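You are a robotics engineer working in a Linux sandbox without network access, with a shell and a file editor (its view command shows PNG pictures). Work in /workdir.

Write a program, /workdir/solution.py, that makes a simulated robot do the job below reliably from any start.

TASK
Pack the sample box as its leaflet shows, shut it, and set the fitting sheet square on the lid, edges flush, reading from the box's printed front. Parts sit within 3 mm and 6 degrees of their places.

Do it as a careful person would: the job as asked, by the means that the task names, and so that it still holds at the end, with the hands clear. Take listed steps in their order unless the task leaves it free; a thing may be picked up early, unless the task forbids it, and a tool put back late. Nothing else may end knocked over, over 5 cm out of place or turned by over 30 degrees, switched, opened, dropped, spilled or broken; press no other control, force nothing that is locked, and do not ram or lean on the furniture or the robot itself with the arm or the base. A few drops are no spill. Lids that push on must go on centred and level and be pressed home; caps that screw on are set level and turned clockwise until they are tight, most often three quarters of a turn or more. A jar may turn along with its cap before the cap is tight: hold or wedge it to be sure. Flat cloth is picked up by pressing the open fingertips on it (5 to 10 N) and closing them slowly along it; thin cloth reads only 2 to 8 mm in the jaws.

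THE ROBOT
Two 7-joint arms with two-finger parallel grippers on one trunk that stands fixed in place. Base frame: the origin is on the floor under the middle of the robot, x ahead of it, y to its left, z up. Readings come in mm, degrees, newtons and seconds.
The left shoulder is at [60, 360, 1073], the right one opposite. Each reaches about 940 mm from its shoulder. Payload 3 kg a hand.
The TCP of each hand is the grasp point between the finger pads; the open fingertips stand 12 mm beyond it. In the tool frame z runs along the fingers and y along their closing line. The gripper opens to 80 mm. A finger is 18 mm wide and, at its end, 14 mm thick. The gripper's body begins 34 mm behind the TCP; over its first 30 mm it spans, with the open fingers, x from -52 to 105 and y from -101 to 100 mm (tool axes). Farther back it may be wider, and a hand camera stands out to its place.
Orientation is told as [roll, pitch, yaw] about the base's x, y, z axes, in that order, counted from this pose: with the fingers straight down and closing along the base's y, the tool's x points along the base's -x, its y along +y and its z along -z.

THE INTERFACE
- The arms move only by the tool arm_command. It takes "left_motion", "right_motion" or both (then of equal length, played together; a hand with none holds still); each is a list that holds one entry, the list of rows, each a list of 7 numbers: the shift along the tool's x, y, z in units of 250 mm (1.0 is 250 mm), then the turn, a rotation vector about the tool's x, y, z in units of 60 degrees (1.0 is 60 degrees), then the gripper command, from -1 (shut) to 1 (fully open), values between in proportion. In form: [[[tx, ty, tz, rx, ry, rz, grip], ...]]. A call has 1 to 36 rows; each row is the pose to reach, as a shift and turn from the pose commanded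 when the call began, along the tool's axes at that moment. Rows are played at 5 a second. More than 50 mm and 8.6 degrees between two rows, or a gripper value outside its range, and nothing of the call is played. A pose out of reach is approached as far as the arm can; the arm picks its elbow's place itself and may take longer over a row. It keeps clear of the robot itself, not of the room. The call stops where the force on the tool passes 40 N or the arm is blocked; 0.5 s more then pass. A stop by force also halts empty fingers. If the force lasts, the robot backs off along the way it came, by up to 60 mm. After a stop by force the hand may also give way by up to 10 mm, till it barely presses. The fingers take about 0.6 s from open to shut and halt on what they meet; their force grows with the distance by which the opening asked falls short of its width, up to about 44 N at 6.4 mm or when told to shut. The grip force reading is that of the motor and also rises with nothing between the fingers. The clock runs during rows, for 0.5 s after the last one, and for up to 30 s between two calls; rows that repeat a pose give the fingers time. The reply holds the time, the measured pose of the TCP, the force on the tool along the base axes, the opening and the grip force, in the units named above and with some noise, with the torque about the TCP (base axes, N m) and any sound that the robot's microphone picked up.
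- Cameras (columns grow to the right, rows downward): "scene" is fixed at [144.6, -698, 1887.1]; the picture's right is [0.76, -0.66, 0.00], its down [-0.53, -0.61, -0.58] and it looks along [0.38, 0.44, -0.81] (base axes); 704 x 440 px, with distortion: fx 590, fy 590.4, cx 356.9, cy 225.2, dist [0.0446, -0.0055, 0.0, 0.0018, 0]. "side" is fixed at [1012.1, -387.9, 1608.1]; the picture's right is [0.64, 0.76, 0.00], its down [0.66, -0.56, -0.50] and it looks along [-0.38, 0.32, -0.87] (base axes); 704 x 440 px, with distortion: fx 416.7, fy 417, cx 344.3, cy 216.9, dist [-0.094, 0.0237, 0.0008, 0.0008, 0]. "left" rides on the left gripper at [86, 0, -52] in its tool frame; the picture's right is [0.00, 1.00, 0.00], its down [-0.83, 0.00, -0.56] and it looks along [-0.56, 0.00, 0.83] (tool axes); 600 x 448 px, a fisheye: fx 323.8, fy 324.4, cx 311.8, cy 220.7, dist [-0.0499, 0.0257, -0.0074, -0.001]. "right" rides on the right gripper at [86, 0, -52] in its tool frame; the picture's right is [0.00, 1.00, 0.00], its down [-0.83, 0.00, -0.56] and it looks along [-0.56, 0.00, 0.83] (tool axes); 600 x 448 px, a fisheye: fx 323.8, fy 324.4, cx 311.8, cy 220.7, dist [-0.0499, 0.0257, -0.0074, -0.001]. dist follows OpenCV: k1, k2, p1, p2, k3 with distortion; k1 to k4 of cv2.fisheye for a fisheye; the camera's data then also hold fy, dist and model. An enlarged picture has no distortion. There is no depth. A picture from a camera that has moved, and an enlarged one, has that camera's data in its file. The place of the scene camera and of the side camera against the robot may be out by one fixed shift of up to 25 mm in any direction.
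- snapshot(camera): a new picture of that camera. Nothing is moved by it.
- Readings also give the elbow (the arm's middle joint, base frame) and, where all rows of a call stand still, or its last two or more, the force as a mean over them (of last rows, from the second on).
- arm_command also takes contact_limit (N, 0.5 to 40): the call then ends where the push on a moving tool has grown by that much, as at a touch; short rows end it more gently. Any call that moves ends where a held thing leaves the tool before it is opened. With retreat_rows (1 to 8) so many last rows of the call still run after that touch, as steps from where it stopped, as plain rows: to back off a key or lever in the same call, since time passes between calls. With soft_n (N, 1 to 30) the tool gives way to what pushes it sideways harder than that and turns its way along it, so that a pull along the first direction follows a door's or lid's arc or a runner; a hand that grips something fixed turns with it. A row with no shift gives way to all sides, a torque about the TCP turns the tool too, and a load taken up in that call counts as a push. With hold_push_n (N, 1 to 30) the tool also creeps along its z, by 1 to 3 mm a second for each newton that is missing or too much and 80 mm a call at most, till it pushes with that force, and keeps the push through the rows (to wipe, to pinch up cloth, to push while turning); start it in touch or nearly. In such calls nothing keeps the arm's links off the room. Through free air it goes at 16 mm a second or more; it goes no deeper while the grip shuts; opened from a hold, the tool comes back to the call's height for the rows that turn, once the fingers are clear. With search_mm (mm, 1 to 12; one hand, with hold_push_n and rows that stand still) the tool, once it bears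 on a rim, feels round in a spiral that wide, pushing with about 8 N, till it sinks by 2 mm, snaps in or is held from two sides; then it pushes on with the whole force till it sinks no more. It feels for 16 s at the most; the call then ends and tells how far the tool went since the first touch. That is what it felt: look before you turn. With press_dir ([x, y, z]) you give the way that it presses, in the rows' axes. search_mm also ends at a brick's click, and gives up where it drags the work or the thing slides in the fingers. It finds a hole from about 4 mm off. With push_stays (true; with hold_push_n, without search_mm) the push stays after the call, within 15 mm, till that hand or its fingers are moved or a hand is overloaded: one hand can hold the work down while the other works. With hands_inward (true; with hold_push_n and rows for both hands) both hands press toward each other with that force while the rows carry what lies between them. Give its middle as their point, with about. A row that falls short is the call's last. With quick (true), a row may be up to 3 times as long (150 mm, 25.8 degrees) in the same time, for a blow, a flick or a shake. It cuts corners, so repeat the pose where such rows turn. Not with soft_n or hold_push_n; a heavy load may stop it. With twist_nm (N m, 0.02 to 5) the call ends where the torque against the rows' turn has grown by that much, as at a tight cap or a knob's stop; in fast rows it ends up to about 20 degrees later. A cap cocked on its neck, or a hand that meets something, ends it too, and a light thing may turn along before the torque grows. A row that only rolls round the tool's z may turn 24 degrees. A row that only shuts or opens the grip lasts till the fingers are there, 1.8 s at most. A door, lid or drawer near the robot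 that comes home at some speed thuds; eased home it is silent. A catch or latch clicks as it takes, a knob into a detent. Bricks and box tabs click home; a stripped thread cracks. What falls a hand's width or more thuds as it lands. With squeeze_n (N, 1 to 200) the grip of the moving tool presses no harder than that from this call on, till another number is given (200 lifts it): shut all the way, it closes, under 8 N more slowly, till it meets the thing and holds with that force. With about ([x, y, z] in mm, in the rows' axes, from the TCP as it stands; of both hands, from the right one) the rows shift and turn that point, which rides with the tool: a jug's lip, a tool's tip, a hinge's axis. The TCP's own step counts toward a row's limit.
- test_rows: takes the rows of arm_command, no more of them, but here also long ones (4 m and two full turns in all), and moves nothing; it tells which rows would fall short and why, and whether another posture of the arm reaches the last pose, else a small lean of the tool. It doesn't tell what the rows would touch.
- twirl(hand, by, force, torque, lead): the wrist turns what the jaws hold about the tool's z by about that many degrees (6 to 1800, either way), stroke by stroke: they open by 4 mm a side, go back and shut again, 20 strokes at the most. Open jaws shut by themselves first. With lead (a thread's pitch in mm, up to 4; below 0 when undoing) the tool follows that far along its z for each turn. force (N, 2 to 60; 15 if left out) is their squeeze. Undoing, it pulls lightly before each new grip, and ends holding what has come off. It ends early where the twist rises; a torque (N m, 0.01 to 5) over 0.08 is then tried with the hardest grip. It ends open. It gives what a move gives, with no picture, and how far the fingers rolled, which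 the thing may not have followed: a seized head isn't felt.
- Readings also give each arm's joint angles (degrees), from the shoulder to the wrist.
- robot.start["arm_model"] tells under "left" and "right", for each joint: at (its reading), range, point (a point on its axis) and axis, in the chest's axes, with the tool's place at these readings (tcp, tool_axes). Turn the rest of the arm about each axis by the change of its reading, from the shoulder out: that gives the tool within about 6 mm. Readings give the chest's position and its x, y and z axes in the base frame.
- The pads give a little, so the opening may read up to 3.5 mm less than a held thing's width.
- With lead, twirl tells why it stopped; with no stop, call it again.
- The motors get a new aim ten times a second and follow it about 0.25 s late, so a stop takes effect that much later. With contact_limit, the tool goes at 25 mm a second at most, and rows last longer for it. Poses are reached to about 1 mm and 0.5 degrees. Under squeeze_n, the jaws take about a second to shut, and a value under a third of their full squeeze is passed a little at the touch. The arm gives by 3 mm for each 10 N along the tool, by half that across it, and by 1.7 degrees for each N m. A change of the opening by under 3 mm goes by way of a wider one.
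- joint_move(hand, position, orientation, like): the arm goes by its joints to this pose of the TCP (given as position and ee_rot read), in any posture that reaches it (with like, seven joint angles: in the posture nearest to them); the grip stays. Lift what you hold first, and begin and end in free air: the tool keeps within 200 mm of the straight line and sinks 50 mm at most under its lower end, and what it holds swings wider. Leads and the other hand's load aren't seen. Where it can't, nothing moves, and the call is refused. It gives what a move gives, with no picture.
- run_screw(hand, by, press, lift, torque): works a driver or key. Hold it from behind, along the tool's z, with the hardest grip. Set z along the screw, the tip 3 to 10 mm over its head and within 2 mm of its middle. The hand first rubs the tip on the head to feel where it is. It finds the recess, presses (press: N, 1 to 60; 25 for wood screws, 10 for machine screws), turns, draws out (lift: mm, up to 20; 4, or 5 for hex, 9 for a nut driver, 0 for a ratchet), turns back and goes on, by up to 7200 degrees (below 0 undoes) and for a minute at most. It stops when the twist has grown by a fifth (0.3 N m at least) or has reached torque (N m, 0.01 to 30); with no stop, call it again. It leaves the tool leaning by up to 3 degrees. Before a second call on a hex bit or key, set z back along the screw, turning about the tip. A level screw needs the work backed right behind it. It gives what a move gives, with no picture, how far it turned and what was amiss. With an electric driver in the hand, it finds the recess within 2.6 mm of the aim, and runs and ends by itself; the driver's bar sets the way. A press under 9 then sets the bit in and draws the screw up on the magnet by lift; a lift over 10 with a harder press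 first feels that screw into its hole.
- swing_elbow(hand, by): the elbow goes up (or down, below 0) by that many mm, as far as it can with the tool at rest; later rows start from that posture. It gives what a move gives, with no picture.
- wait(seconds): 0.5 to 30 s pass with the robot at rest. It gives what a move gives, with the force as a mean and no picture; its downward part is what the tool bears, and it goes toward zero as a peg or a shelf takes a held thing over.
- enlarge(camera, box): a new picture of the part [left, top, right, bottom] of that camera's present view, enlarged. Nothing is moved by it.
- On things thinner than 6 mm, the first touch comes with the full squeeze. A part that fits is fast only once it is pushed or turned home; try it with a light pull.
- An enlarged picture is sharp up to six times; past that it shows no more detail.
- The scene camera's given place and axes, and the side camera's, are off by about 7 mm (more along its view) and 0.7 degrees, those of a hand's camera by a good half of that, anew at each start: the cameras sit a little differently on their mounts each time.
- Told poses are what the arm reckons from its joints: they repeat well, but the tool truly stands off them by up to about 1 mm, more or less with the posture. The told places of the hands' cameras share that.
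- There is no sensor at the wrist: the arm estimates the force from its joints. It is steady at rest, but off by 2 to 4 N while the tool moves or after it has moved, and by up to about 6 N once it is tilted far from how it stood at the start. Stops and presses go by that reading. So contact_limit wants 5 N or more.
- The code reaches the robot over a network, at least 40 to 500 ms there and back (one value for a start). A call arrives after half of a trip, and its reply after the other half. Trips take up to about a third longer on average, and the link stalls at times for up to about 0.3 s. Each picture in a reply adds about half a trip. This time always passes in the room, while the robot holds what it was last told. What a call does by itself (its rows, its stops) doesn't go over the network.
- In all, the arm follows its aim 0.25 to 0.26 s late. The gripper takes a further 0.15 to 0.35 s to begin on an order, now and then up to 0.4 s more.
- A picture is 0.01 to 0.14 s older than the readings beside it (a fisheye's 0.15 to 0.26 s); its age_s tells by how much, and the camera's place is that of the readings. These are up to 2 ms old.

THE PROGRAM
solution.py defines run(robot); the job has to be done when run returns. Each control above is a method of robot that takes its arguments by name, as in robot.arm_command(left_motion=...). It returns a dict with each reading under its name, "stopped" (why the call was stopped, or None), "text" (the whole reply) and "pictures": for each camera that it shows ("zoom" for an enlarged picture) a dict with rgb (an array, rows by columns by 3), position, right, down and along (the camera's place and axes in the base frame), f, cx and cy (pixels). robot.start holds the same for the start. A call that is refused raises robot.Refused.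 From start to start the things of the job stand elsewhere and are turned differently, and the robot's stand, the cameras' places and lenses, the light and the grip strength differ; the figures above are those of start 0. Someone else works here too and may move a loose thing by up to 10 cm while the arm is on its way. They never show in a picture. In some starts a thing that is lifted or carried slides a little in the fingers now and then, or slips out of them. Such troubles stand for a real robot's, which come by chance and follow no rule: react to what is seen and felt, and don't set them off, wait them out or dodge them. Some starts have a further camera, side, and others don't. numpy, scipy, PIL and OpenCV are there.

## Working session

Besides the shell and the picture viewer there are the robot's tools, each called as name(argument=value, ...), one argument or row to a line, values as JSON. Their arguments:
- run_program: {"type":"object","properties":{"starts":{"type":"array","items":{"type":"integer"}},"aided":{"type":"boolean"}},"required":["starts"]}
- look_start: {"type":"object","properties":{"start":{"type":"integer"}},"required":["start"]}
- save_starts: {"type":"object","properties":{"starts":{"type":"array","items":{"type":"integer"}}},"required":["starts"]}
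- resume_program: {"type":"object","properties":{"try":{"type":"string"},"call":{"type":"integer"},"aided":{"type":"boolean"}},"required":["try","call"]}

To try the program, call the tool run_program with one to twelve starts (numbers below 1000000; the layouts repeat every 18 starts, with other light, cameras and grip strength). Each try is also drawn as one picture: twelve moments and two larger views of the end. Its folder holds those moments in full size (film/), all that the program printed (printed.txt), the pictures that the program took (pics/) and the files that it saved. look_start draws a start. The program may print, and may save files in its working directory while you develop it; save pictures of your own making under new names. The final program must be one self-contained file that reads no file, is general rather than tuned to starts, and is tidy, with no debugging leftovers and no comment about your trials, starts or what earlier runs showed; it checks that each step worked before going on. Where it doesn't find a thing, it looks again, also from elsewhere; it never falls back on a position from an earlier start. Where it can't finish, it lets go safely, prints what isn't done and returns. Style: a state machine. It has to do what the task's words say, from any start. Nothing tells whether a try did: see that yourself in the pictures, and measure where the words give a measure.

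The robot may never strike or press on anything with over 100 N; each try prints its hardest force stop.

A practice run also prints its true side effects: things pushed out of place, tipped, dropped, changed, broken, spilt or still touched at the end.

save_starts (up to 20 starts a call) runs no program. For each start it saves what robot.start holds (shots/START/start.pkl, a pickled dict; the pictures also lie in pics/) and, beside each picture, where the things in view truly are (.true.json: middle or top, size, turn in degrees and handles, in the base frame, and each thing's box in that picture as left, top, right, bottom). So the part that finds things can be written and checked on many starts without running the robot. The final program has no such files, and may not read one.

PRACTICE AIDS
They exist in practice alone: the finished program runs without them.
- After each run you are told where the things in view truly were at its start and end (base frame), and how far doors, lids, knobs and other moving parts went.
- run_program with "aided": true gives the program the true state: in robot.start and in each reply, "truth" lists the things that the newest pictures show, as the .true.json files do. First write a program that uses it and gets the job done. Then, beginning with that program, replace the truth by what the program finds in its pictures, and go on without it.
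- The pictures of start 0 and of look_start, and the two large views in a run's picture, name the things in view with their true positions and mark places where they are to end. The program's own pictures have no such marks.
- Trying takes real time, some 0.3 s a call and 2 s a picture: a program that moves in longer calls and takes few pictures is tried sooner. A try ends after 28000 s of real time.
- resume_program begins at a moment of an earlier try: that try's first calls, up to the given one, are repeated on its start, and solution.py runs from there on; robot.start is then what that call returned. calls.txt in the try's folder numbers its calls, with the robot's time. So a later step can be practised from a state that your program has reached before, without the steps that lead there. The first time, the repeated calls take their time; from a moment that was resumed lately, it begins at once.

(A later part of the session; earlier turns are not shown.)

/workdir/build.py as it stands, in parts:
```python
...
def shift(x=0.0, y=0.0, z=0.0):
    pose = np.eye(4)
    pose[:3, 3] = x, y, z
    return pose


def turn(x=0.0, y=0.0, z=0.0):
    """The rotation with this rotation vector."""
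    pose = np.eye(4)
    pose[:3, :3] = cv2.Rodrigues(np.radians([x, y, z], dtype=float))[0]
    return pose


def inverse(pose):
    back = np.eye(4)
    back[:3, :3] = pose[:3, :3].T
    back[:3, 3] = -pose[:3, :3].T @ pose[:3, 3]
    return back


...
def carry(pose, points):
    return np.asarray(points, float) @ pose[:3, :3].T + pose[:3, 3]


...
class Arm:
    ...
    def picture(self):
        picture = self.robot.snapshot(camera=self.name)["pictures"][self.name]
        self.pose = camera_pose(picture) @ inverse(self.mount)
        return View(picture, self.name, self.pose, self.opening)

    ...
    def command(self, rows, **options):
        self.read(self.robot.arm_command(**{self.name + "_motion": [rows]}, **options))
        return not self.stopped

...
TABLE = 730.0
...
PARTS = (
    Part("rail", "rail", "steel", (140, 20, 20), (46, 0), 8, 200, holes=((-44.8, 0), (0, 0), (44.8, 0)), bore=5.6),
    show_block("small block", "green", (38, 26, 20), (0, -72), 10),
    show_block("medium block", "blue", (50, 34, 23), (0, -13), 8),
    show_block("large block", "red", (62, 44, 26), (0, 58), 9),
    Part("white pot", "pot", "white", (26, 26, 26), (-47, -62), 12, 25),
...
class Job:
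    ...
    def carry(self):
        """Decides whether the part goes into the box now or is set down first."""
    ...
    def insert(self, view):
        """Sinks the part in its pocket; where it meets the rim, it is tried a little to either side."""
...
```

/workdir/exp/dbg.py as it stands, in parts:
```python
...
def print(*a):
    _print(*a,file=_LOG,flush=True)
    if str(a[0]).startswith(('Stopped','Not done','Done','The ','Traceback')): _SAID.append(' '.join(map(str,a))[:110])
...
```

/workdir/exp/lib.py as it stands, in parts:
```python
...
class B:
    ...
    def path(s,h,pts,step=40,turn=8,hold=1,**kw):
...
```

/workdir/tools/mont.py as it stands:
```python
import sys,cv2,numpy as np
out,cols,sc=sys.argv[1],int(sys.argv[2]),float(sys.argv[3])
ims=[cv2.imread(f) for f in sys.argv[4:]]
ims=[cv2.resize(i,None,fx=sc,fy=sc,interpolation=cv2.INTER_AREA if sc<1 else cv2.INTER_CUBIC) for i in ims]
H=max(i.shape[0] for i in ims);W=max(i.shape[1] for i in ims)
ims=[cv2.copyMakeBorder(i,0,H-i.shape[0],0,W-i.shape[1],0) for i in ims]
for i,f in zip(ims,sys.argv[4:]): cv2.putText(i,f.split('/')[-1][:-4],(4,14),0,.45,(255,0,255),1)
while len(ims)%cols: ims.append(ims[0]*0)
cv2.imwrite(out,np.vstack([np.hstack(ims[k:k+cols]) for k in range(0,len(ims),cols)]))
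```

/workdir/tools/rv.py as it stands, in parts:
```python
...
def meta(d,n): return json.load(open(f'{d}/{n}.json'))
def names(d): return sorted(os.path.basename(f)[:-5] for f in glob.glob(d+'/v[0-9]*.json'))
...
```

```bash
cd /workdir; cat src/50_plan.py
```

```text
# ---------------------------------------------------------------- planning

CRUISE = TABLE + 260.0
STAND_OFF = 55.0
PARKING_ZONE = (-195.0, 240.0), (-360.0, 300.0)
RELEASE_SWING = 15.0  # by this much the jaws spring open as they let go
ROOMY, TIGHT = (8.0, 5.0), (4.5, 2.0)  # the play in the jaws and the margin round the hand
FOREARM = (0, 0), (45, 0), (85, 0), (80, 70), (70, 140), (20, 200), (0, 260)
CAGE_RADIUS, CAGE_OVERLAP, CAGE_PLAY = 108.0, 17.0, 7.0
CAGE_YAW, CAGE_PITCH, CAGE_ROLLS = 115.0, 63.0, (-40.0, 20.0)


def skin(cuboids, spacing, radius=0.0):
    """Spheres, as rows of x, y, z and radius, on the faces of the cuboids."""
    found = []
    for pose, half in cuboids:
        grid = np.stack(np.meshgrid(*(np.linspace(-1, 1, int(2 * size / spacing) + 2) for size in half)), -1).reshape(-1, 3)
        found.append(carry(pose, grid[np.abs(grid).max(1) == 1] * half))
    points = np.concatenate(found)
    return np.c_[points, np.full(len(points), radius)]


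def body_cuboids(tool):
    camera = [cuboid(tool, (64, 107), (-15, 15), (-75, -32)), cuboid(tool, (22, 64), (-6, 6), (-95, -60))]
    leads = [cuboid(tool, (-15, 15), (-104, 104), (-130, -110)), cuboid(tool, (-25, 25), (-88, 88), (-158, -120))]
    return palm_cuboids(tool) + camera + leads


@lru_cache(maxsize=None)
def body_spheres():
    flange = [[0, 0, -back, radius] for back, radius in ((115, 38), (140, 47), (165, 50), (200, 56), (235, 56))]
    return np.concatenate([skin(body_cuboids(np.eye(4)), 14, 1.5), flange])


@lru_cache(maxsize=None)
def hand_spheres(opening):
    levels = np.arange(TIP, -38, -3.0)
    thickness = np.interp(-levels, (-TIP, 11, 15, 20), (14, 18.6, 21, 27))
    fingers = [[x, side * (opening / 2 + share * thick), z, 0] for z, thick in zip(levels, thickness)
               for side, x, share in product((1, -1), (-9.5, 0, 9.5), np.linspace(0, 1, 7 if z == TIP else 3))
               if x or share == 1 or z == TIP]
    return np.concatenate([fingers, body_spheres()])


def arm_spheres(arm, tool, opening, load=()):
    """Spheres that stand for the hand, what it holds, the wrist and the forearm, which bulges on its inner side."""
    hand = np.concatenate([hand_spheres(round(opening * 2) / 2)] + [skin([solid], 10) for solid in load])
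    wrist = arm.wrist(tool)
    inward = unit(arm.shoulder - wrist)
    inner = -arm.side * unit(np.cross(tool[:3, 2], inward))
    rising = unit(inward + [0, 0, 0.5])
    links = [[*(wrist + aside * inner + up * rising), 51.0] for aside, up in FOREARM]
    return np.concatenate([np.c_[carry(tool, hand[:, :3]), hand[:, 3]], links])


class Room:
    """What an arm must keep clear of."""

    def __init__(self, cuboids, ground=None):
        self.ground = ground
        self.back = np.array([inverse(pose) for pose, _ in cuboids])
        self.halves = np.array([half for _, half in cuboids])

    def distances(self, points):
        local = self.back[:, :3, :3] @ points.T + self.back[:, :3, 3:]
        beyond = np.abs(local) - self.halves[..., None]
        distances = (np.sqrt(np.square(np.maximum(beyond, 0)).sum(1)) + np.minimum(beyond.max(1), 0)).min(0)
        return np.minimum(distances, self.ground.distance(points) - 3) if self.ground else distances

    def clearance(self, spheres):
        """The bench top's height is known so well that a hair above it counts as room."""
        above = (spheres[:, 2] - spheres[:, 3]).min() - TABLE
        return min((self.distances(spheres[:, :3]) - spheres[:, 3]).min(), above + 4 * (above > 1.5))


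@dataclass
class Grasp:
    """A way to hold a part: the tool's pose, the part's pose in the tool, and the way out from there."""
    tool: np.ndarray
    hold: np.ndarray
    span: float
    jaws: float
    out: np.ndarray

    @property
    def stand_off(self):
        return shift(*STAND_OFF * self.out) @ self.tool


def cage(box, angle):
    """The left tool's pose with the lid's side edge between its fingers, and an opening that never pinches the lid."""
    lid = box @ lid_frame(angle)
    tool = turn_of(box) @ tool_pose((0, 0, 0), CAGE_YAW, CAGE_PITCH)
    tool = tool @ turn(z=-np.clip(np.degrees(np.arctan2(*lid[:3, 2] @ tool[:3, :2])), *CAGE_ROLLS))
    aslant = np.abs(lid[:3, 2] @ tool[:3, :3])
    opening = (aslant @ [FINGER_WIDTH, 0, CAGE_OVERLAP] + LID_THICKNESS) / aslant[1] + CAGE_PLAY
    point = carry(lid, (CAGE_RADIUS, (BOX_WIDTH - CAGE_OVERLAP) / 2, -LID_THICKNESS / 2))
    return shift(*point) @ tool @ shift(z=CAGE_OVERLAP / 2 - TIP), opening


def cage_cuboids(box):
    """The left hand while it holds the lid ajar, with some room round it."""
    tool, opening = cage(box, LID_AJAR)
    wrist = [cuboid(tool, (-50, 50), (-50, 50), (-150, -100)), cuboid(tool, (-100, 100), (-100, 100), (-300, -150))]
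    return [(pose, half + 8) for pose, half in finger_cuboids(tool, opening) + body_cuboids(tool) + wrist]


def closing_frames(part, pose):
    """The lines on which the jaws can close: an upright frame with y along it, the part's pose in that, and its span."""
    if part.round:
        level = np.degrees(np.arctan2(pose[2, 1], pose[2, 0]))
        yaws = range(0, 180, 15) if abs(pose[2, 2]) > cos(8) else [level]
        lines = [(pose @ turn(z=yaw), 1) for yaw in yaws]
    else:
        lines = [(pose, axis) for axis in range(3) if part.size[axis] <= WIDEST_GRASP and abs(pose[2, axis]) < sin(40)]
    for (lying, axis), way in product(lines, (1, -1)):
        frame, across = shift(*place_of(pose)), way * lying[:3, axis]
        along = unit(np.cross(across, UP))
        frame[:3, :3] = np.transpose([along, across, np.cross(along, across)])
        yield frame, inverse(frame) @ lying @ turn(z=180 * (part.round and way < 0)), part.size[axis]


def stances(part, hold, span, spare=0.0):
    """The attitudes in which a held part can be let go on the bench, with the rests that it then tips into, best first.

    With something to spare, they still serve when the part sits a little differently in the fingers.
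    """
    hand, found = hand_spheres(round(min(span + RELEASE_SWING, FULL_OPENING))), []
    for rest in part.rests:
        half = np.abs(rest[:3, :3]) @ part.half
        steepest = max(0.75 * np.degrees(np.arctan2(half[:2].min(), half[2])) - 3 - 3 * spare, 0)
        spins = (turn(z=yaw) for yaw in range(0, 360, 90 if part.round else 360))
        for spin, slant in product(spins, sorted(range(-30, 31, 3), key=abs)):
            line = (rest @ spin @ inverse(hold))[:3, 1]
            if abs(slant) > steepest or abs(line[2]) > sin(40):
                continue
            stance, final = part.grounded(turn(*slant * line) @ rest @ spin), part.grounded(rest @ spin)
            tool = stance @ inverse(hold)
            lowest = (hand[:, :3] @ tool[2, :3] - hand[:, 3]).min() + tool[2, 3]
            if tool[2, 2] < -cos(60 + tool[2, 3] / 6 - 3 * spare) and lowest > 2 + spare and (stance - final)[2, 3] < 12 - 3 * spare:
                found.append((part.turns(rest), len(found), stance, final))
                break
    return [entry[2:] for entry in sorted(found)]


class Planner:
    """Chooses grasps, places and routes that keep an arm clear of the scene."""

    def __init__(self, scene, arm):
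        self.scene, self.arm = scene, arm
        self.verdicts, self.blocked = {}, []

    def room(self, but=(), lid=None):
        """The scene without these parts and with the lid at this angle; while it is ajar, the left hand holds it."""
        scene, lid = self.scene, self.scene.lid if lid is None else lid
        keeper = cage_cuboids(scene.box) if lid == LID_AJAR else []
        return Room(box_cuboids(scene.box) + lid_cuboids(scene.box, lid) + keeper + scene.part_cuboids(but)
                    + scene.sheet_cuboids() + scene.fixtures, scene.ground)

    def shunned(self, tool):
        """Whether the hand has met something unforeseen on its way to about this pose."""
        return any(np.all(np.less(gap(tool, blocked), (20, 12))) for blocked in self.blocked)

    def clearance(self, room, tool, opening, load=()):
        return room.clearance(arm_spheres(self.arm, tool, opening, load))

    def clear(self, room, tool, opening, margin, load=()):
        """Whether the arm keeps this margin; a sample of its spheres settles most cases."""
        spheres = arm_spheres(self.arm, tool, opening, load)
        return room.clearance(spheres[::11]) > margin and room.clearance(spheres) > margin

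    def peeks(self, part):
        """Poses from which the camera sees a doubtful part aslant and from close by, from one side after the other."""
        scene, arm = self.scene, self.arm
        for wind in (-45, 45, 135, -135):
            point, room, screens = place_of(scene.doubtful[part]), self.room(), scene.screens([part])
            yaw = arm.middle_yaw(tool_pose(point)) + wind
            for slant, distance in ((35, 190), (35, 250), (24, 210), (24, 290), (8, 260)):
                tool = arm.viewpoint(point + distance * (turn(z=yaw) @ turn(y=-slant))[:3, 2], yaw, slant)
                if self.clear(room, tool, FULL_OPENING, 15) and not screened(place_of(tool @ arm.mount), point, screens):
                    yield tool
                    break

    def way_out(self, room, tool, jaws, hold, part, margin):
        """A direction in which the hand can come and leave, with and without the part, or None."""
        if not self.clear(room, tool, jaws, margin):
            return None
        load = [(hold, part.half - margin - 1)]
        for out in (UP, -tool[:3, 2]):
            poses = [shift(*back * out) @ tool for back in (8, 18, 30, 42, STAND_OFF)]
            if self.arm.reaches(poses[-1]) and all(self.clear(room, pose, jaws, margin, load) for pose in poses):
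                return out
        return None

    def grasp_options(self, part, pose, easy, square):
        """Grasps, the most natural first, as (tool, hold, span). Jaws that do not meet a part squarely turn it.

        A tumbled part is taken aslant near an upper edge, so that the hand can turn far before it meets the bench;
        the hand leans the most where the part stands tallest.
        """
        options, turning = [], square and part.turns(pose) > 0
        pitches = (0, 8, -8, 16, -16) + (24, -24, 36, -36, 48, -48) * (not easy)
        rolls, skews = (5, -5, 10, -10, 16, -16, 23, -23), (15, -15, 28, -28) * (not part.round)
        slants = [(0, 0)] + ([(roll, 0) for roll in rolls] + [(0, skew) for skew in skews]) * (not square)
        for frame, lying, span in closing_frames(part, pose):
            end, top = (np.min(part.half / np.maximum(np.abs(lying[axis, :3]), 1e-6)) for axis in (0, 2))
            if turning:
                alongs, heights = ([6] if part.round and abs(lying[axis, 2]) < 0.5 else [far - 22] if far > 50 else
                                   [far - 2, far - 5, far - 8] for axis, far in ((0, end), (2, top)))
                points = product([side * along for along in alongs for side in (1, -1)], heights)
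                pitches = [*range(-78, -50, 6), *range(54, 79, 6)] if top > 50 else range(-48, 49, 6)
            else:
                alongs = [0] + [side * far for far in (20, 35, 50) for side in (1, -1) if far < end - 15 and not square]
                points = product(alongs, [top + TIP - depth for depth in {part.depth, max(part.depth - 4, 7), 13}])
            wind = abs(self.arm.wind(frame @ FINGERS_DOWN))
            for (along, height), pitch, (roll, skew) in product(points, pitches, slants):
                depth = top + TIP - height
                if depth > 0.5 * abs(roll) + 5:
                    cost = (abs(abs(pitch) - 45 - (top - end) / 3) + abs(along) - end - depth if turning else
                            abs(pitch) + 3 * abs(roll) + 2 * abs(skew) + abs(along) + abs(depth - part.depth))
                    options.append((cost + wind / 10, len(options), frame, lying, span, (along, 0, height), pitch, roll, skew))
        for _, _, frame, lying, span, point, pitch, roll, skew in sorted(options):
            yield frame @ tool_pose(point, skew, pitch, roll), inverse(tool_pose(point, 0, pitch, roll / 2)) @ lying, span

    def advances(self, part, pose, hold, span):
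        """Whether this hold takes an upright part into its pocket, or a tumbled one nearer to upright."""
        turns = part.turns(pose)
        key = part, turns, *np.rint(hold[:3] * [20, 20, 20, 1]).ravel()
        if key not in self.verdicts:
            self.verdicts[key] = (any(part.turns(rest) < turns for _, rest in stances(part, hold, span, 1.0)) if turns
                                  else self.packing(part, hold, span) is not None)
        return self.verdicts[key]

    def sequels(self, part, pose):
        """A few dozen of the grasps that would advance the job with the part in this pose."""
        options = [option for option in self.grasp_options(part, pose, True, True) if self.advances(part, pose, *option[1:])]
        return options[::len(options) // 80 * 2 + 1]

    def clear_grasp(self, part, pose, room, option, play, margin):
        """The grasp with this play between the jaws and the part, if it keeps the margin from everything else."""
        tool, hold, span = option
        slant = np.linalg.norm((inverse(tool) @ pose @ inverse(hold))[[0, 2], 1]) * (not part.round) + abs(tool[2, 1]) / 2
        jaws = min(span / np.sqrt(1 - slant ** 2) + 2 * play + 22 * slant, FULL_OPENING)
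        out = self.way_out(room, tool, jaws, hold, part, margin)
        if out is not None and Room([(hold, part.half)]).distances(body_spheres()[:, :3]).min() > 4 and not self.shunned(tool):
            return Grasp(tool, hold, span, jaws, out)
        return None

    def grasps(self, part, pose, room, easy=False):
        """The grasps that are clear: first those that advance the job, and roomy ones before tight ones."""
        for advancing in (True,) if easy else (True, False):
            tight = []
            for option in self.grasp_options(part, pose, easy, advancing):
                grasp = self.arm.reaches(option[0], 125 if easy else 145) and self.clear_grasp(part, pose, room, option, *TIGHT)
                if grasp and (not advancing or self.advances(part, pose, *option[1:])):
                    roomy = self.clear_grasp(part, pose, room, option, *ROOMY)
                    if roomy:
                        yield roomy
                    elif not easy:
                        tight.append(grasp)
                    if len(tight) > 60:
                        break
            yield from tight

    def best_grasp(self, part, but=(), lid=None):
        return next(self.grasps(part, self.scene.loose[part], self.room([part, *but], lid)), None)

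    def dragging(self, part, lid=None):
        """Where to press the shut fingertips on a part that no grasp gets at, and how to slide it out, or None."""
        scene, pose = self.scene, self.scene.loose[part]
        room, height = self.room([part], lid), np.abs(pose[2, :3]) @ part.half
        alongs = (0, 30, -30, 55, -55) if part.shape == "rail" else (0,)
        pitches = (0, -15, 15) + (-30, 30, -45) * (not part.round)
        presses = [tool_pose(carry(pose, (along, 0, 0)) + UP * height, yaw, pitch) @ shift(9 * np.sign(pitch), 0, -TIP)
                   for pitch, along, yaw in product(pitches, alongs, range(0, 360, 15))]
        presses = [tool for tool in presses if self.arm.reaches(tool, 125)
                   and all(self.clear(room, shift(z=up) @ tool, 0, 4) for up in (0, 25, STAND_OFF))]
        body = skin([(pose, part.half)], 8)[:, :3]
        margin = min(room.distances(body).min() - 1, 6.0)
        for length, way in product((30, 50, 75, 100, 130) if presses else (), range(0, 360, 20)):
            slides = [shift(far * cos(way), far * sin(way)) for far in np.linspace(0, length, 8)]
            if not scene.ground.on_bench(place_of(slides[-1] @ pose)) or any(
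                    room.distances(carry(slide, body)).min() < margin for slide in slides):
                continue
            if all(any(self.grasps(part, slide @ pose, room, True)) for slide in slides[-2:]):
                for tool in presses:
                    if all(self.arm.reaches(slide @ tool) and self.clear(room, slide @ tool, 0, 4) for slide in slides):
                        return tool, slides[-1]
        return None

    def packing(self, part, hold, span):
        """Where in the box's frame to let the part go: as deep in its pocket as leaves the jaws room to open.

        The hand leans toward the front where it has to: the rail lies close to the back wall, and a pocket may lie far off.
        """
        scene, depth, rail = self.scene, FOAM_TOP - SEAT, part.shape == "rail"
        earlier = [(scene.box @ other.seat(), other.half) for other in PARTS[:PARTS.index(part)]]
        room = Room(box_cuboids(scene.box) + lid_cuboids(scene.box, LID_OPEN) + earlier + scene.part_cuboids((part, *scene.packed)))
        options = []
        for yaw, lean, sink in product(range(0, 360, 90 if part.round else 180), (10, 12) if rail else (0, 4), (8, 7, 6, 5, 4, 3)):
            pivot = shift(*part.pocket, FOAM_TOP - sink / 2)
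            aim = pivot @ turn(y=-lean) @ inverse(pivot) @ part.seat(depth - sink) @ turn(z=yaw)
            tool = scene.box @ aim @ inverse(hold)
            if self.arm.reaches(tool, 135) and tool[2, 2] < -cos(28) and not self.shunned(tool):
                aside = np.linalg.norm((tool @ self.arm.mount)[:2, 3] - scene.box[:2, 3])
                options.append((lean * (1 if rail else 3) - 1.5 * sink + aside / 20, len(options), aim, tool))
        for opening, margin in ((span, 1.0),) if rail else ((span + RELEASE_SWING, 0.5), (span + RELEASE_SWING, -0.8)):
            for _, _, aim, tool in sorted(options):
                if self.clear(room, tool, opening, margin) and all(self.clear(room, shift(z=up) @ tool, span, 0.5) for up in (0, 10, 20)):
                    return aim
        return None

    def parking(self, part, hold, span):
        """A way to set the part down where it hinders no other and is easy to take up again, and how it will lie; or None."""
        scene, jaws = self.scene, min(span + RELEASE_SWING, FULL_OPENING)
        room, later = self.room([part]), self.room([part], LID_OPEN)
        points = plane(scene.box, *PARKING_ZONE, TABLE - scene.box[2, 3], 15.0).reshape(-1, 3)
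        points = points[np.argsort(np.linalg.norm(points - place_of(self.arm.pose), axis=1))]
        space = later.distances(points + 10 * UP)
        wanted = [self.best_grasp(other) for other in PARTS if other in scene.loose]
        reserved = [arm_spheres(self.arm, grasp.tool, grasp.jaws)[:, :3] for grasp in wanted if grasp]
        tiers = (38, reserved, True), (24, reserved, True), (14, reserved, True), (14, reserved[:1], True), (14, [], False)
        for stance, rest in stances(part, hold, span):
            least = wrap(yaw_of(self.arm.pose) - yaw_of(stance @ inverse(hold)))
            sequels, wobbly = self.sequels(part, rest), gap(stance, rest)[1] > 1 or part.turns(rest) == 1
            body, surround = (skin([(np.eye(4), part.half + more)], 12)[:, :3] for more in (0, 25 * wobbly))
            for free, kept, easy in tiers:
                yaws = sorted(range(-180, 180, 30), key=lambda yaw: abs(yaw - 90 * (not easy)))
                for point, yaw in product(points[space > free + 10], yaws):
                    spot = shift(*point) @ turn(z=least + yaw)
                    pose, tool = spot @ rest, spot @ stance @ inverse(hold)
                    if not self.arm.reaches(tool, 125) or self.shunned(tool) or not scene.ground.on_bench(carry(pose, surround)):
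                        continue
                    if later.distances(carry(pose, body)).min() < free or any(
                            Room([(pose, part.half)]).distances(spheres).min() < 9 for spheres in kept):
                        continue
                    out = self.way_out(room, tool, jaws, hold, part, 2.0)
                    if out is None or easy and not any(self.arm.reaches(spot @ next_tool, 125) and self.clear_grasp(
                            part, pose, later, (spot @ next_tool, *others), *ROOMY) for next_tool, *others in sequels):
                        continue
                    if self.arm.can_follow([tool]):
                        return Grasp(tool, hold, span, jaws, out), pose
        return None

    def route(self, goal, opening, load=()):
        """Stops that lead to the goal: up, across at the lowest height that is clear, and down."""
        arm, room = self.arm, self.room()
        margin = min(12.0, *(self.clearance(room, pose, opening, load) - 1 for pose in (arm.pose, goal)))
        for height in np.arange(min(arm.pose[2, 3], goal[2, 3]), max(goal[2, 3], CRUISE) + 40, 20):
            stops = [arm.drawn_in(shift(z=height - pose[2, 3]) @ pose, pose) if height > pose[2, 3] else None
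                     for pose in (arm.pose, goal)]
            stops = [stop for stop in stops if stop is not None] + [goal]
            if all(self.clear(room, pose, opening, margin, load) for pose in arm.way(stops, 15.0, 8.0)):
                break
        return stops
```

```bash
cd /workdir; sed -n '131,334p' src/40_scene.py; sed -n '/^#131 /,/^#168 /p' runs/043_start39/log.txt | grep "no box\|^#" | tr '\n' ' '
```

```text
    def doubt_box(self, push):
        self.cover = self.cover + spread([0] * 12, push, push, 0, push / 3)

    def take_in(self, view):
        """Places a new picture and balances its colours; tells whether it shows the box."""
        view.mount = view.mount @ nudge(self.state[MOUNTS[view.hand]])
        view.pose = view.tool @ view.mount
        view.balance(self.bench.get(view.hand, np.median(view.rgb, (0, 1))))
        there = self.ground is not None and self.follow_box(view)
        if not there and not self.find_box(view):
            return False
        points = plane(self.box, (-100, 250), (-300, 170), 0.0, 8.0)
        points = points[view.sees(points, box_cuboids(self.box, -8) + self.screens())]
        if len(points) > 400:
            self.bench[view.hand] = np.median(view.sample(view.pixels(points)[None])[0], 0)
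            view.balance(self.bench[view.hand])
        return True

    def follow_box(self, view):
        """Lays the box's edges on the picture, allowing for a push that it may have had."""
        def camera(step):
            return view.told @ nudge((self.state + step[:16])[MOUNTS[view.hand]]) @ nudge(step[16:])

        def relative(_, step):
            state = self.state + step[:16]
            return inverse(camera(step)) @ shift(*state[12:15]) @ turn(z=state[15])

        def outline(eye):
            return box_outline(eye, [part for part in PARTS if part not in self.packed]) if self.lid else shut_box_outline(eye)

        def fit_within(drift):
            cover = block_diag(self.cover + spread([0] * 12, drift, drift, 0, drift / 2), spread([0.4] * 3, [0.06] * 3))
            return align([view], outline, relative, cover, screens)

        screens = self.screens()[1:] if self.lid else [(pose, half + [2.5, 2.5, 0]) for pose, half in self.sheet_cuboids()]
        known = self.cover[12, 12] < 4
        still, pushed = fit_within(0.15), fit_within(4.0)
        fit = pushed if pushed.merit > still.merit + 3 else still
        if fit.matched < 40 or fit.share < (0.55 if known and fit is still else 0.7):
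            return False
        view.pose = camera(fit.step)
        self.state, self.cover = self.state + fit.step[:16], fit.cover[:16, :16]
        view.mount = inverse(view.tool) @ view.told @ nudge(self.state[MOUNTS[view.hand]])
        return True

    def find_box(self, view):
        before = self.state, self.cover
        pattern, z = (box_pattern, FOAM_TOP) if self.lid else (plain_pattern("teal", BOX_DEPTH / 2, BOX_WIDTH / 2), LID_TOP)
        for score, pose in search([view], pattern, 160, shift(z=TABLE), BOX_ZONE, z, range(-60, 61, 4), cell=4.0):
            self.state = np.r_[self.state[:12], pose[:2, 3], TABLE, heading(pose)]
            self.cover = block_diag(self.cover[:12, :12], spread([6, 6, 0.5, 3]))
            if score > 0.3 and self.follow_box(view):
                self.ground = self.ground or Ground(self.box)
                return True
            self.state, self.cover = before
        return False

    def lid_angle(self, view):
        """The angle at which the lid covers the most of its colour in the picture, refined on its edges, or None."""
        face = plane(np.eye(4), (2, BOX_DEPTH), (2 - BOX_WIDTH / 2, BOX_WIDTH / 2), -LID_THICKNESS / 2, 4.0).reshape(-1, 3)
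        teal = 2 * view.shows("teal") - 1

        def covered(angle):
            lid = self.box @ lid_frame(angle)
            points = carry(lid, face)
            rays = view.eye - points
            areas = 16.0 * view.sees(points) * np.abs(rays @ lid[:3, 2]) / np.linalg.norm(rays, axis=1) ** 3
            return view.sample(view.pixels(points)[None], teal)[0] @ areas

        guess = max(np.arange(0.0, LID_OPEN + 1, 2.0), key=covered)
        if abs(unit(carry(inverse(self.box @ lid_frame(guess)), view.eye))[2]) < sin(12):
            return None
        fit = align([view], lid_outline, lambda _, step: inverse(view.pose) @ self.box @ lid_frame(guess + step[0]), spread(1.5))
        return guess + fit.step[0] if covered(guess) > 0.025 else None

    # The parts

    def marked(self, part, pose, view):
        """Whether the holes or the print on the part's top show where this pose has them; None if the picture cannot tell.

        The rail's holes go right through it.
        """
        if part.shape == "rail" and carry(inverse(pose), view.eye)[2] < 0:
            pose = pose @ turn(x=180)
        close, top, screens = view.zoom or view, pose @ shift(z=part.half[2]), self.screens([part])
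        if part.holes and close.sharpness(top) > 3.2 / part.bore:
            clearness, least = close.spots(top, part.holes, part.bore, screens), 0.22
        elif view.zoom and close.sharpness(top) > 1.8:
            clearness, least = close.lettering(top, *part.half[:2] * (0.55 if part.round else 0.75), not part.round, screens), 0.04
        else:
            return None
        return None if clearness is None else bool(clearness > least)

    def fit_part(self, part, pose, views, doubt, spin=None):
        """Lays the outline of a part at rest on the pictures. On its side, the rail may rest on its head or lean on its foot."""
        spin = 0.01 if part.round and abs(pose[2, 2]) > 0.9 else spin or 60 * doubt / (np.abs(pose[:2, :3]) @ part.size).max() + 1
        roll = [8.0] if part.shape == "rail" and abs(pose[2, 1]) > 0.9 else []
        _, fit = fit_level(views, part.outline, pose, spread(doubt, doubt, 0.4, spin, roll), self.screens([part]))
        return level_step(pose, fit.step[:4] * [1, 1, 0, 1]), fit

    def sight(self, part, pose, views, doubt=2.5, spin=None):
        """The share of the part's outline that the pictures show near this pose, and its pose there; or None.

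        The rail mirrors what is round it, so its colour is no test.
        """
        pose, fit = self.fit_part(part, pose, views, doubt, spin)
        screens, ends = self.screens([part]), np.array_split(part.painted(pose), 2)
        coloured = part.shape == "rail" or all(any(view.share(part.colour, end, screens) > 0.35 for view in views) for end in ends)
        return (fit.share, pose) if fit.matched > 20 and fit.share > (0.55 if coloured else 0.7) else None

    def sightings(self, part, views, frame, zone):
        """The poses in which the part fits the pictures somewhere in a level zone, the best first."""
        found, others = [], Room(self.screens([part]))
        screens = box_cuboids(self.box) + lid_cuboids(self.box, self.lid) + self.fixtures
        rests, flips = (part.rests[::2], part.rests[:2]) if part in self.upset else (part.rests[:1],) * 2
        for rest in rests:
            length, width, height = np.abs(rest[:3, :3]) @ part.size
            tumbled = part.turns(rest) > 0
            yaws = [0] if part.round and not tumbled else np.arange(0, 180, 300 / length + 2)
            spins, doubts = (range(0, 180, 30), (4.0, 10.0)) if tumbled and length < 1.4 * width else ([0], (3.0,))
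            for score, top in search(views, part.pattern(rest), max(length, width) / 2 + 16, frame, zone, height, yaws, screens):
                middle = top @ shift(z=-height / 2)
                if score > 0.25 and others.distances(place_of(middle)[None])[0] > 6:
                    poses = (middle @ turn(z=spin) @ rest @ flip for spin, flip in product(spins, flips))
                    fits = filter(None, (self.sight(part, pose, views, *doubts) for pose in poses))
                    found += sorted(fits, key=lambda fit: fit[0])[-1:]
        return [pose for _, pose in sorted(found, key=lambda fit: -fit[0])]

    def weigh(self, part, pose, views):
        """How well the pictures bear this pose out, whether they show the marks on the part's top, and the pose as last seen."""
        weight, marks = 0.0, set()
        for view in views:
            for close in filter(None, (view, view.zoom)):
                seen, fit = self.fit_part(part, pose, [close], 2.0 if close is view else 1.0)
                if fit.share > 0.5:
                    weight, pose = weight + fit.score - 0.4 * (fit.samples - fit.matched), seen
            marks.add(self.marked(part, pose, view))
        return weight * (1.5 if True in marks else False not in marks), True in marks, pose

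    def over_box(self, pose, margin=0.0):
        x, y, _ = place_of(inverse(self.box) @ pose)
        return patch(x, y, BOX_DEPTH / 2 + margin, BOX_WIDTH / 2 + margin)

    def guesses(self, part, view):
        """The poses, any way up, that a doubtful part may have where it is thought to be, or nearby on the bench or the foam."""
        thought, flips = self.doubtful[part], part.rests[:2]
        poses = [seen[1] for seen in (self.sight(part, thought @ flip, [view], 4.0) for flip in flips) if seen][:1]
        for floor in (0, FOAM_TOP)[:1 + self.over_box(thought, 70)]:
            near = self.sightings(part, [view], shift(*thought[:2, 3], TABLE + floor), NEARBY)
            poses += [pose for pose in near if self.over_box(pose) == bool(floor)][:3]
        return [pose @ flip for pose in poses for flip in flips]

    def settle(self, part, found):
        """Ends the doubt about a part: it lies as it was last thought to, or it is missing."""
        pose = self.doubtful.pop(part)
        if found:
            self.loose[part] = pose
            if not part.turns(pose):
                self.upset.discard(part)

    def find_part(self, part, views):
        """Looks for the part anywhere on the bench; one that may have tumbled stays in doubt."""
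        poses = self.sightings(part, views, self.box, WORK_ZONE)
        if part not in self.upset:
            marks = [{self.marked(part, pose, view) for view in views} for pose in poses]
            poses = [pose for pose, seen in zip(poses, marks) if True in seen or False not in seen]
        if poses:
            (self.doubtful if part in self.upset else self.loose)[part] = poses[0]
        return bool(poses)

    def review(self, view):
        """Checks on the loose parts that lie in plain view."""
        for part, pose in list(self.loose.items()):
            if np.linalg.norm(place_of(pose) - view.eye) < 330 and view.sees(part.painted(pose), self.screens([part])).mean() > 0.7:
                seen = self.sight(part, pose, [view])
                if seen and self.marked(part, seen[1], view) is not False:
                    self.loose[part] = seen[1]
                else:
                    self.doubt(part, pose)

    def doubt(self, part, pose):
        self.loose.pop(part, None)
        self.doubtful[part] = pose
        self.upset.add(part)

    def fit_held(self, part, hold, view):
        """The part's pose in the tool, which may have slid or twisted between the pads, or None.

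        Behind a wall of the box, it is taken to sit as it did.
        """
        def relative(_, step):
            return inverse(view.mount) @ nudge(step) @ hold

        best, screens = None, box_cuboids(self.box, 0.7)
        edges = carry(view.true_tool @ hold, part.outline(place_of(inverse(hold) @ view.mount))[:, 0])
        if view.sees(edges, screens[1:]).sum() < 0.5 * view.sees(edges).sum():
            return hold
        for doubts in ((1.0, 0.3, 0.3, 0.3, 0.6, 0.3), (4.0, 0.3, 2.5, 0.3, 5.0, 0.3), (4.0, 0.8, 3.0, 4.0, 12.0, 2.0)):
            fit = align([view], part.outline, relative, spread(doubts), screens)
            if fit.matched > 20 and fit.share > 0.5 and (best is None or fit.score > 1.1 * best.score):
                best = fit
        return best and nudge(best.step) @ hold

    def fit_in_box(self, part, view):
#131 t=442 set_aside rail r    v135 no box #139 t=461 examine     v141 no box    v144 no box    v147 no box    v151 no box #152 t=508 examine     v154 no box #155 t=533 examine     v157 no box    v160 no box    v163 no box    v167 no box #168 t=584 examine  
```

```bash
cd /workdir; rm -f /tmp/a.png; d=runs/043_start39; python3 tools/mont.py /tmp/a.png 3 0.7 $d/v131.png $d/v135.png $d/v141.png $d/v144.png $d/v147.png $d/v154.png; sed -n '131,154p' $d/calls.txt | tr '\n' ';' | sed 's/arm_command/c/g; s/snapshot/S/g'
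```

```text
131 442.2 s S;132 443.4 s test_rows;133 451.6 s c;134 453.0 s c;135 453.2 s S;136 456.0 s c;137 457.7 s c;138 459.4 s c;139 461.0 s c;140 464.4 s c;141 464.6 s S;142 468.5 s enlarge;143 472.6 s c;144 472.9 s S;145 478.6 s enlarge;146 485.1 s c;147 485.3 s S;148 493.5 s enlarge;149 507.3 s c;150 508.3 s c;151 508.5 s S;152 520.1 s enlarge;153 533.1 s c;154 533.3 s S;
```

View /tmp/a.png

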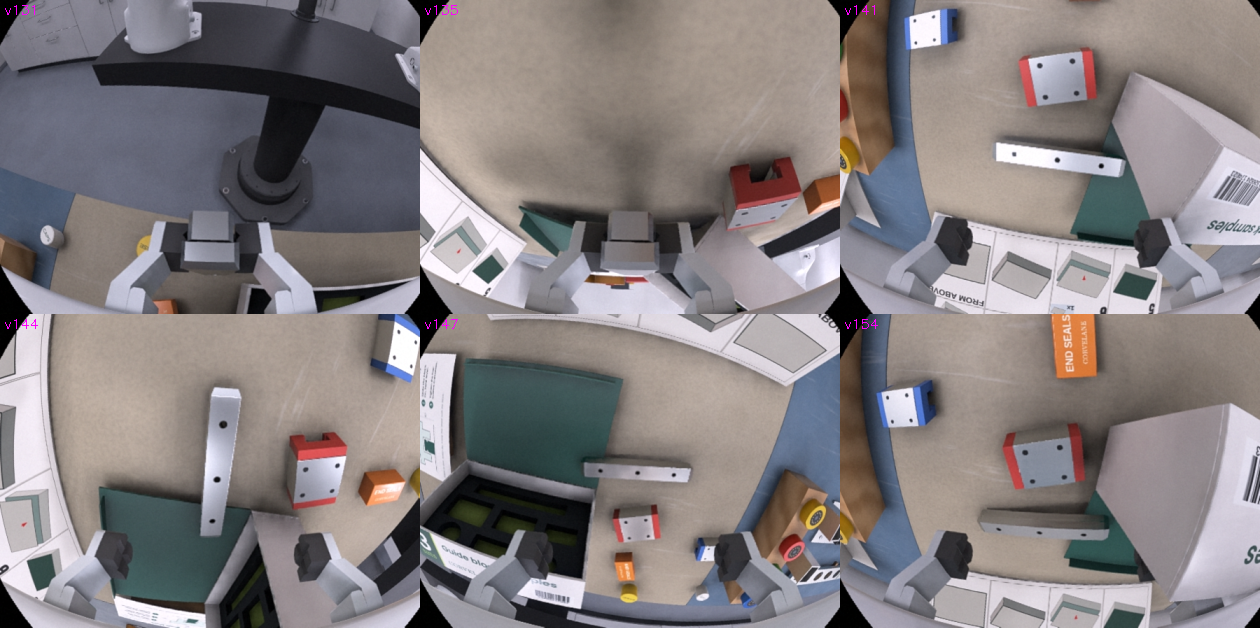

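```bash
cd /workdir; sed -n 1,110p src/20_things.py
```

```text
# ---------------------------------------------------------------- the things

TABLE = 730.0
BOX_DEPTH, BOX_WIDTH, BOX_HEIGHT, WALL = 152.0, 214.0, 58.0, 3.0
FOAM_TOP, POCKET_FLOOR, POCKET_PLAY, SEAT = 34.0, 25.0, 1.0, 24.3
LID_THICKNESS, LID_LIP = 2.5, 20.0
LID_TOP = BOX_HEIGHT + LID_THICKNESS
LID_OPEN, LID_AJAR = 150.0, 22.0
SHEET_LENGTH, SHEET_WIDTH, SHEET_THICKNESS = 210.0, 148.0, 1.0
REST_SIZE = 145.0, 85.0, 35.0
LEAFLET_LEAN = 20.0
RACK_HEADS = {"blue": -93, "green": -31, "red": 31, "yellow": 93}

ANY, DARKER, LIGHTER = np.zeros(3), -unit(np.ones(3)), unit(np.ones(3))
LESS_OLIVE = unit(np.array([-0.7, -1.0, 0.2]))


def edge(points, along, across, tint=ANY):
    """Edge samples: a point, the edge's way, the way across it and how the colour changes that way."""
    return np.stack(np.broadcast_arrays(points, along, across, tint), 1).astype(float)


def stroke(start, end, across, tint=ANY, spacing=3.0):
    start, end = np.array(start, float), np.array(end, float)
    length = np.linalg.norm(end - start)
    count = int(np.clip(length / spacing, 3, 24))
    inset = min(2.5, length / 5) / length
    return edge(start + np.outer(np.linspace(inset, 1 - inset, count), end - start), unit(end - start), across, tint)


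def rectangle(x, y, z, half_x, half_y, tint=ANY, spacing=3.0):
    corners = np.array([[1, -1, 0], [1, 1, 0], [-1, 1, 0], [-1, -1, 0]])
    points = corners * [half_x, half_y, 0] + [x, y, z]
    return np.concatenate([stroke(points[i - 1], points[i], (corners[i - 1] + corners[i]) / 2, tint, spacing)
                           for i in range(4)])


def circle(x, y, z, radius, count, tint=ANY):
    angles = np.arange(count) * 360.0 / count
    out = np.stack([cos(angles), sin(angles), 0 * angles], 1)
    return edge(out * radius + [x, y, z], np.cross([0, 0, 1], out), out, tint)


def facing(edges, eye):
    """How far the upright face under each sample is turned to the eye, as a cosine."""
    return (unit(eye - edges[:, 0]) * edges[:, 2]).sum(1)


def cuboid_edges(half, eye):
    """The outline and the creases of a cuboid; a crease beside a face seen edge-on is left out."""
    found = []
    for along in range(3):
        for signs in ((1, 1), (1, -1), (-1, 1), (-1, -1)):
            normals = np.delete(np.eye(3), along, 0) * np.array(signs)[:, None]
            middle, reach = normals.sum(0) * half, np.eye(3)[along] * half
            low, high = sorted(normals @ unit(eye - middle))
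            if low < 0 < high or low > 0.1:
                found.append(stroke(middle - reach, middle + reach, normals.sum(0)))
    return found


def block_edges(half, eye):
    """A show block's steel body and its two end caps, which are a little lower and narrower."""
    x, y, z = half
    body, drop = 0.72 * x + 0.15, 0.45
    caps = np.concatenate(cuboid_edges(half - [0, 0.4, drop], eye + [0, 0, drop]))
    caps[:, 0, 2] -= drop
    found = [caps[(np.abs(caps[:, 0, 0]) > body) | (caps[:, 0, 2] < 0) | (eye[2] <= z)]]
    side = np.sign(eye[1]) * y
    if unit(eye - [0, side, 0])[1] * np.sign(side) > 0.5:
        found += [stroke((end * body, side, -z), (end * body, side, z), (end, 0, 0)) for end in (1, -1)]
    return found + [rectangle(0, 0, z, body, y - 0.15)] * int(eye[2] > z)


def pack_edges(half, eye):
    """The pack is a carton, a shade smaller than its nominal size."""
    return cuboid_edges(half - [0.35, 0.35, 0.2], eye)


def pot_edges(half, eye):
    """A pot's lid and, below it, the body, which is a little narrower and bevelled at its foot."""
    radius, _, z = half
    lid, foot = circle(0, 0, z, radius - 0.2, 40), circle(0, 0, 3.0 - z, radius - 0.55, 24)
    found = [lid if eye[2] > z else lid[facing(lid, eye) > 0.15],
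             foot[facing(foot, eye) > 0.15] if eye[2] > -z else circle(0, 0, -z, radius - 1.9, 32)]
    if abs(unit(eye)[2]) < cos(45):
        bearing, aside = np.degrees([np.arctan2(eye[1], eye[0]), np.arccos(radius / np.hypot(*eye[:2]))])
        for out in (turn(z=bearing + side * aside)[:3, 0] for side in (1, -1)):
            found.append(stroke(out * (radius - 0.55) - UP * z, out * (radius - 0.2) + UP * z, out, spacing=1.5))
    return found


def rail_edges(half, eye):
    """The rail's head, its narrower foot, and the tapers that lead to its end faces."""
    x, y, z = half
    halves = [cuboid(np.eye(4), (5.1 - x, x - 5.1), (-width, width), (0, height)) for width, height in ((y, z), (0.8 * y, -z))]
    found = []
    for pose, size in halves:
        edges = np.concatenate(cuboid_edges(size, eye - place_of(pose)))
        edges[:, 0] += place_of(pose)
        found.append(edges)
    tip = 0.75 * z
    for end in (x, -x):
        found += [stroke((end, -width, height), (end, width, height), (end / x, 0, height / tip), spacing=2.0)
                  for width, height in ((tip, tip), (0.8 * tip, -tip))]
        found += [stroke((end, side * tip, 0), (end, side * tip, tip), (end / x, side, 0)) for side in (1, -1)]
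    edges = np.concatenate(found)
    solids = [(pose, size - 0.15) for pose, size in halves] + [(np.eye(4), np.array([x - 0.15, 0.8 * tip, tip]))]
    (_, aside, up), lengthwise = edges[:, 0].T, edges[:, 1, 0] != 0
    faint = (up == 0) & (np.abs(aside) < y) | (up < tip) & ~lengthwise & (unit(eye)[2] > 0.5)
```

```bash
cd /workdir; cat > tools/final.py <<'E'
import sys; sys.path.insert(0,'/workdir/tools')
from rv import *
TN={'rail':'sample rail','small block':'small show block','medium block':'medium show block','large block':'large show block','white pot':'white cap pot','orange pack':'orange seal pack','yellow pot':'yellow grease pot'}
for d in sorted(sum((glob.glob(f'/workdir/runs/{int(r):03d}_start*') for r in sys.argv[1:]),[])):
    if not names(d): continue
    T={}
    for n in names(d)[::-1]:
        t={x['name']:x for x in meta(d,n)['truth'] or []}
        if 'white sample box' not in t: continue
        for p in PARTS:
            if p not in T and TN[p.name] in t and t[TN[p.name]]['centre'][2]>755:
                b=t['white sample box']; box=shift(*b['centre'][:2],TABLE)@turn(z=b['yaw']+90); x=t[TN[p.name]]
                T[p]=(carry(inverse(box),x['centre'])[:2]-p.pocket,x['tilt'])
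    print(d.split('/')[-1],*[f"{p.name[:3]}({T[p][0][0]:.1f},{T[p][0][1]:.1f}{'' if T[p][1]<1 else ' T'+str(T[p][1])})" for p in PARTS if p in T])
E
python3 tools/final.py 28 33 39 43; grep -h -A1 "pack rail" -A8 runs/0{28,33,39,43}*/log.txt | grep "pocket" | cut -c1-70 | tr '\n' ';' | sed 's/  */ /g'
```

```text
028_start10 rai(1.7,-1.1 T90) sma(0.4,0.6) med(0.5,-0.3) lar(0.1,0.1) whi(112.6,-245.2)
028_start15 rai(-0.0,-2.0) sma(-1.4,-1.2) med(-0.2,-1.0) lar(-0.0,-0.8) whi(-0.6,-0.1) ora(-0.2,0.3) yel(0.2,-0.7)
028_start17 rai(139.0,-154.0)
028_start2 rai(-0.5,-0.7) sma(1.0,0.4) med(0.8,-0.0) lar(-0.0,-0.4) whi(0.3,-1.1) ora(0.5,0.3) yel(-1.1,-0.1)
028_start6 rai(-1.0,1.6) sma(0.5,-0.0) med(0.5,0.0) lar(-0.1,1.0) whi(1.2,-0.6) ora(-0.0,-0.7) yel(-1.2,0.4)
028_start7 rai(-1.0,0.2) sma(1.8,1.0) med(0.8,-0.0) lar(0.0,0.0) whi(-37.8,-210.6 T90)
028_start8 rai(-1.4,0.0) sma(0.7,-0.0) med(0.1,0.8) lar(1.2,0.5) whi(-0.3,-0.4) ora(0.3,-0.4) yel(0.1,0.1)
033_start10 rai(-0.3,-0.7) sma(-0.6,0.8) med(-0.7,-1.1) lar(-0.1,-0.9) whi(-0.7,-0.0) ora(0.2,0.3) yel(-0.0,0.1)
033_start11 rai(0.0,0.0) sma(0.0,0.0)
033_start17 rai(-3.0,-1.0) sma(-1.0,0.0) med(0.0,-1.0) lar(0.0,-1.0) whi(-2.0,0.0) ora(0.0,-1.0) yel(-1.0,-1.0)
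033_start4 rai(1.1,0.3) sma(-0.0,0.8) med(-0.2,1.0) lar(0.9,0.2) whi(-0.8,-0.5) ora(0.9,-0.4) yel(0.6,-0.1)
033_start5 rai(1.0,0.4) sma(1.4,-1.1) med(0.5,-0.0) lar(1.0,-1.0) whi(-0.2,-0.4) ora(0.9,-1.3) yel(0.1,-1.3)
033_start7 rai(-1.0,-0.4) sma(0.3,0.9) med(-0.7,0.0) lar(-0.0,-0.9) whi(-0.3,-0.6) ora(-0.1,-1.4) yel(-0.8,-0.4)
039_start10 rai(-0.1,0.2) sma(0.0,-1.3) med(0.7,0.6) lar(-0.9,0.2) whi(-0.9,-1.0) ora(-0.2,-1.6) yel(-1.2,-0.7)
039_start11 rai(-1.0,0.8) sma(1.3,0.0) med(0.2,0.0) lar(-0.0,0.0) whi(0.1,0.2) ora(1.0,0.2) yel(-0.1,0.2)
043_start36 rai(-2.0,-0.5)
043_start39 rai(153.1,-168.5 T13)
043_start41 rai(1.0,-1.0) sma(143.3,-142.5)
043_start44 rai(-0.7,-1.3)
043_start49 rai(-3.0,0.0)
 v107 pocket True [-0.96 -0.93 -0.04] [ 0.01 -0. -0. ]; v068 pocket True [-0.83 -0.13 -0.06] [ 0.01 -0.03 -0.09]; v047 pocket True [-0.57 0.4 -0.01] [-0. -0. 0.13]; v046 pocket True [ 0.74 1.95 -0.03] [-0. -0.01 -0.89]; v047 pocket True [-0.23 1.82 -0.06] [0.01 0.02 0.02]; v047 pocket True [ 0.35 2.56 -0.01] [ 0. -0.05 -0.33]; v047 pocket True [ 0.21 -0.13 -0.08] [-0.07 -0. -0.57]; v047 pocket False [ 0.41 -0.44 -0.38] [-4.43 -0.44 -0.17]; v050 pocket True [0.45 0.41 0.02] [ 0.03 -0.02 -0.28]; v135 pocket True [-0.6 2.18 -0.09] [-0.05 0.02 0.23]; v105 pocket True [ 0.22 -0.52 -0.07] [-0.07 -0.01 -0.19]; v066 pocket True [ 0.64 -0.5 -0.09] [-0.08 -0.01 -0.4 ]; v047 pocket True [ 0.16 2.24 -0.06] [-0.07 0.02 -0.23]; v047 pocket True [-0.64 -0.44 -0.06] [-0.04 0.01 -0.57]; v047 pocket True [ 0.13 1.8 -0.04] [-0.08 -0.04 -0.09]; v309 pocket True [-0.2 2.21 -0.1 ] [-0.06 -0. -0.03]; v151 pocket False [-0.89 0.78 0.52] [ 6.53 0.28 -0.67]; v154 pocket True [-0.91 -0.27 0.03] [ 0.02 -0. -0.67]; v076 pocket True [-0.8 1.41 -0.09] [-0.07 -0. 0.19]; v198 pocket False [ 0.25 2.6 -0.29] [-1.48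 0.01 -0.16]; v201 pocket False [0.08 2.93 0.06] [ 0.53 -0.03 -0.07];
```

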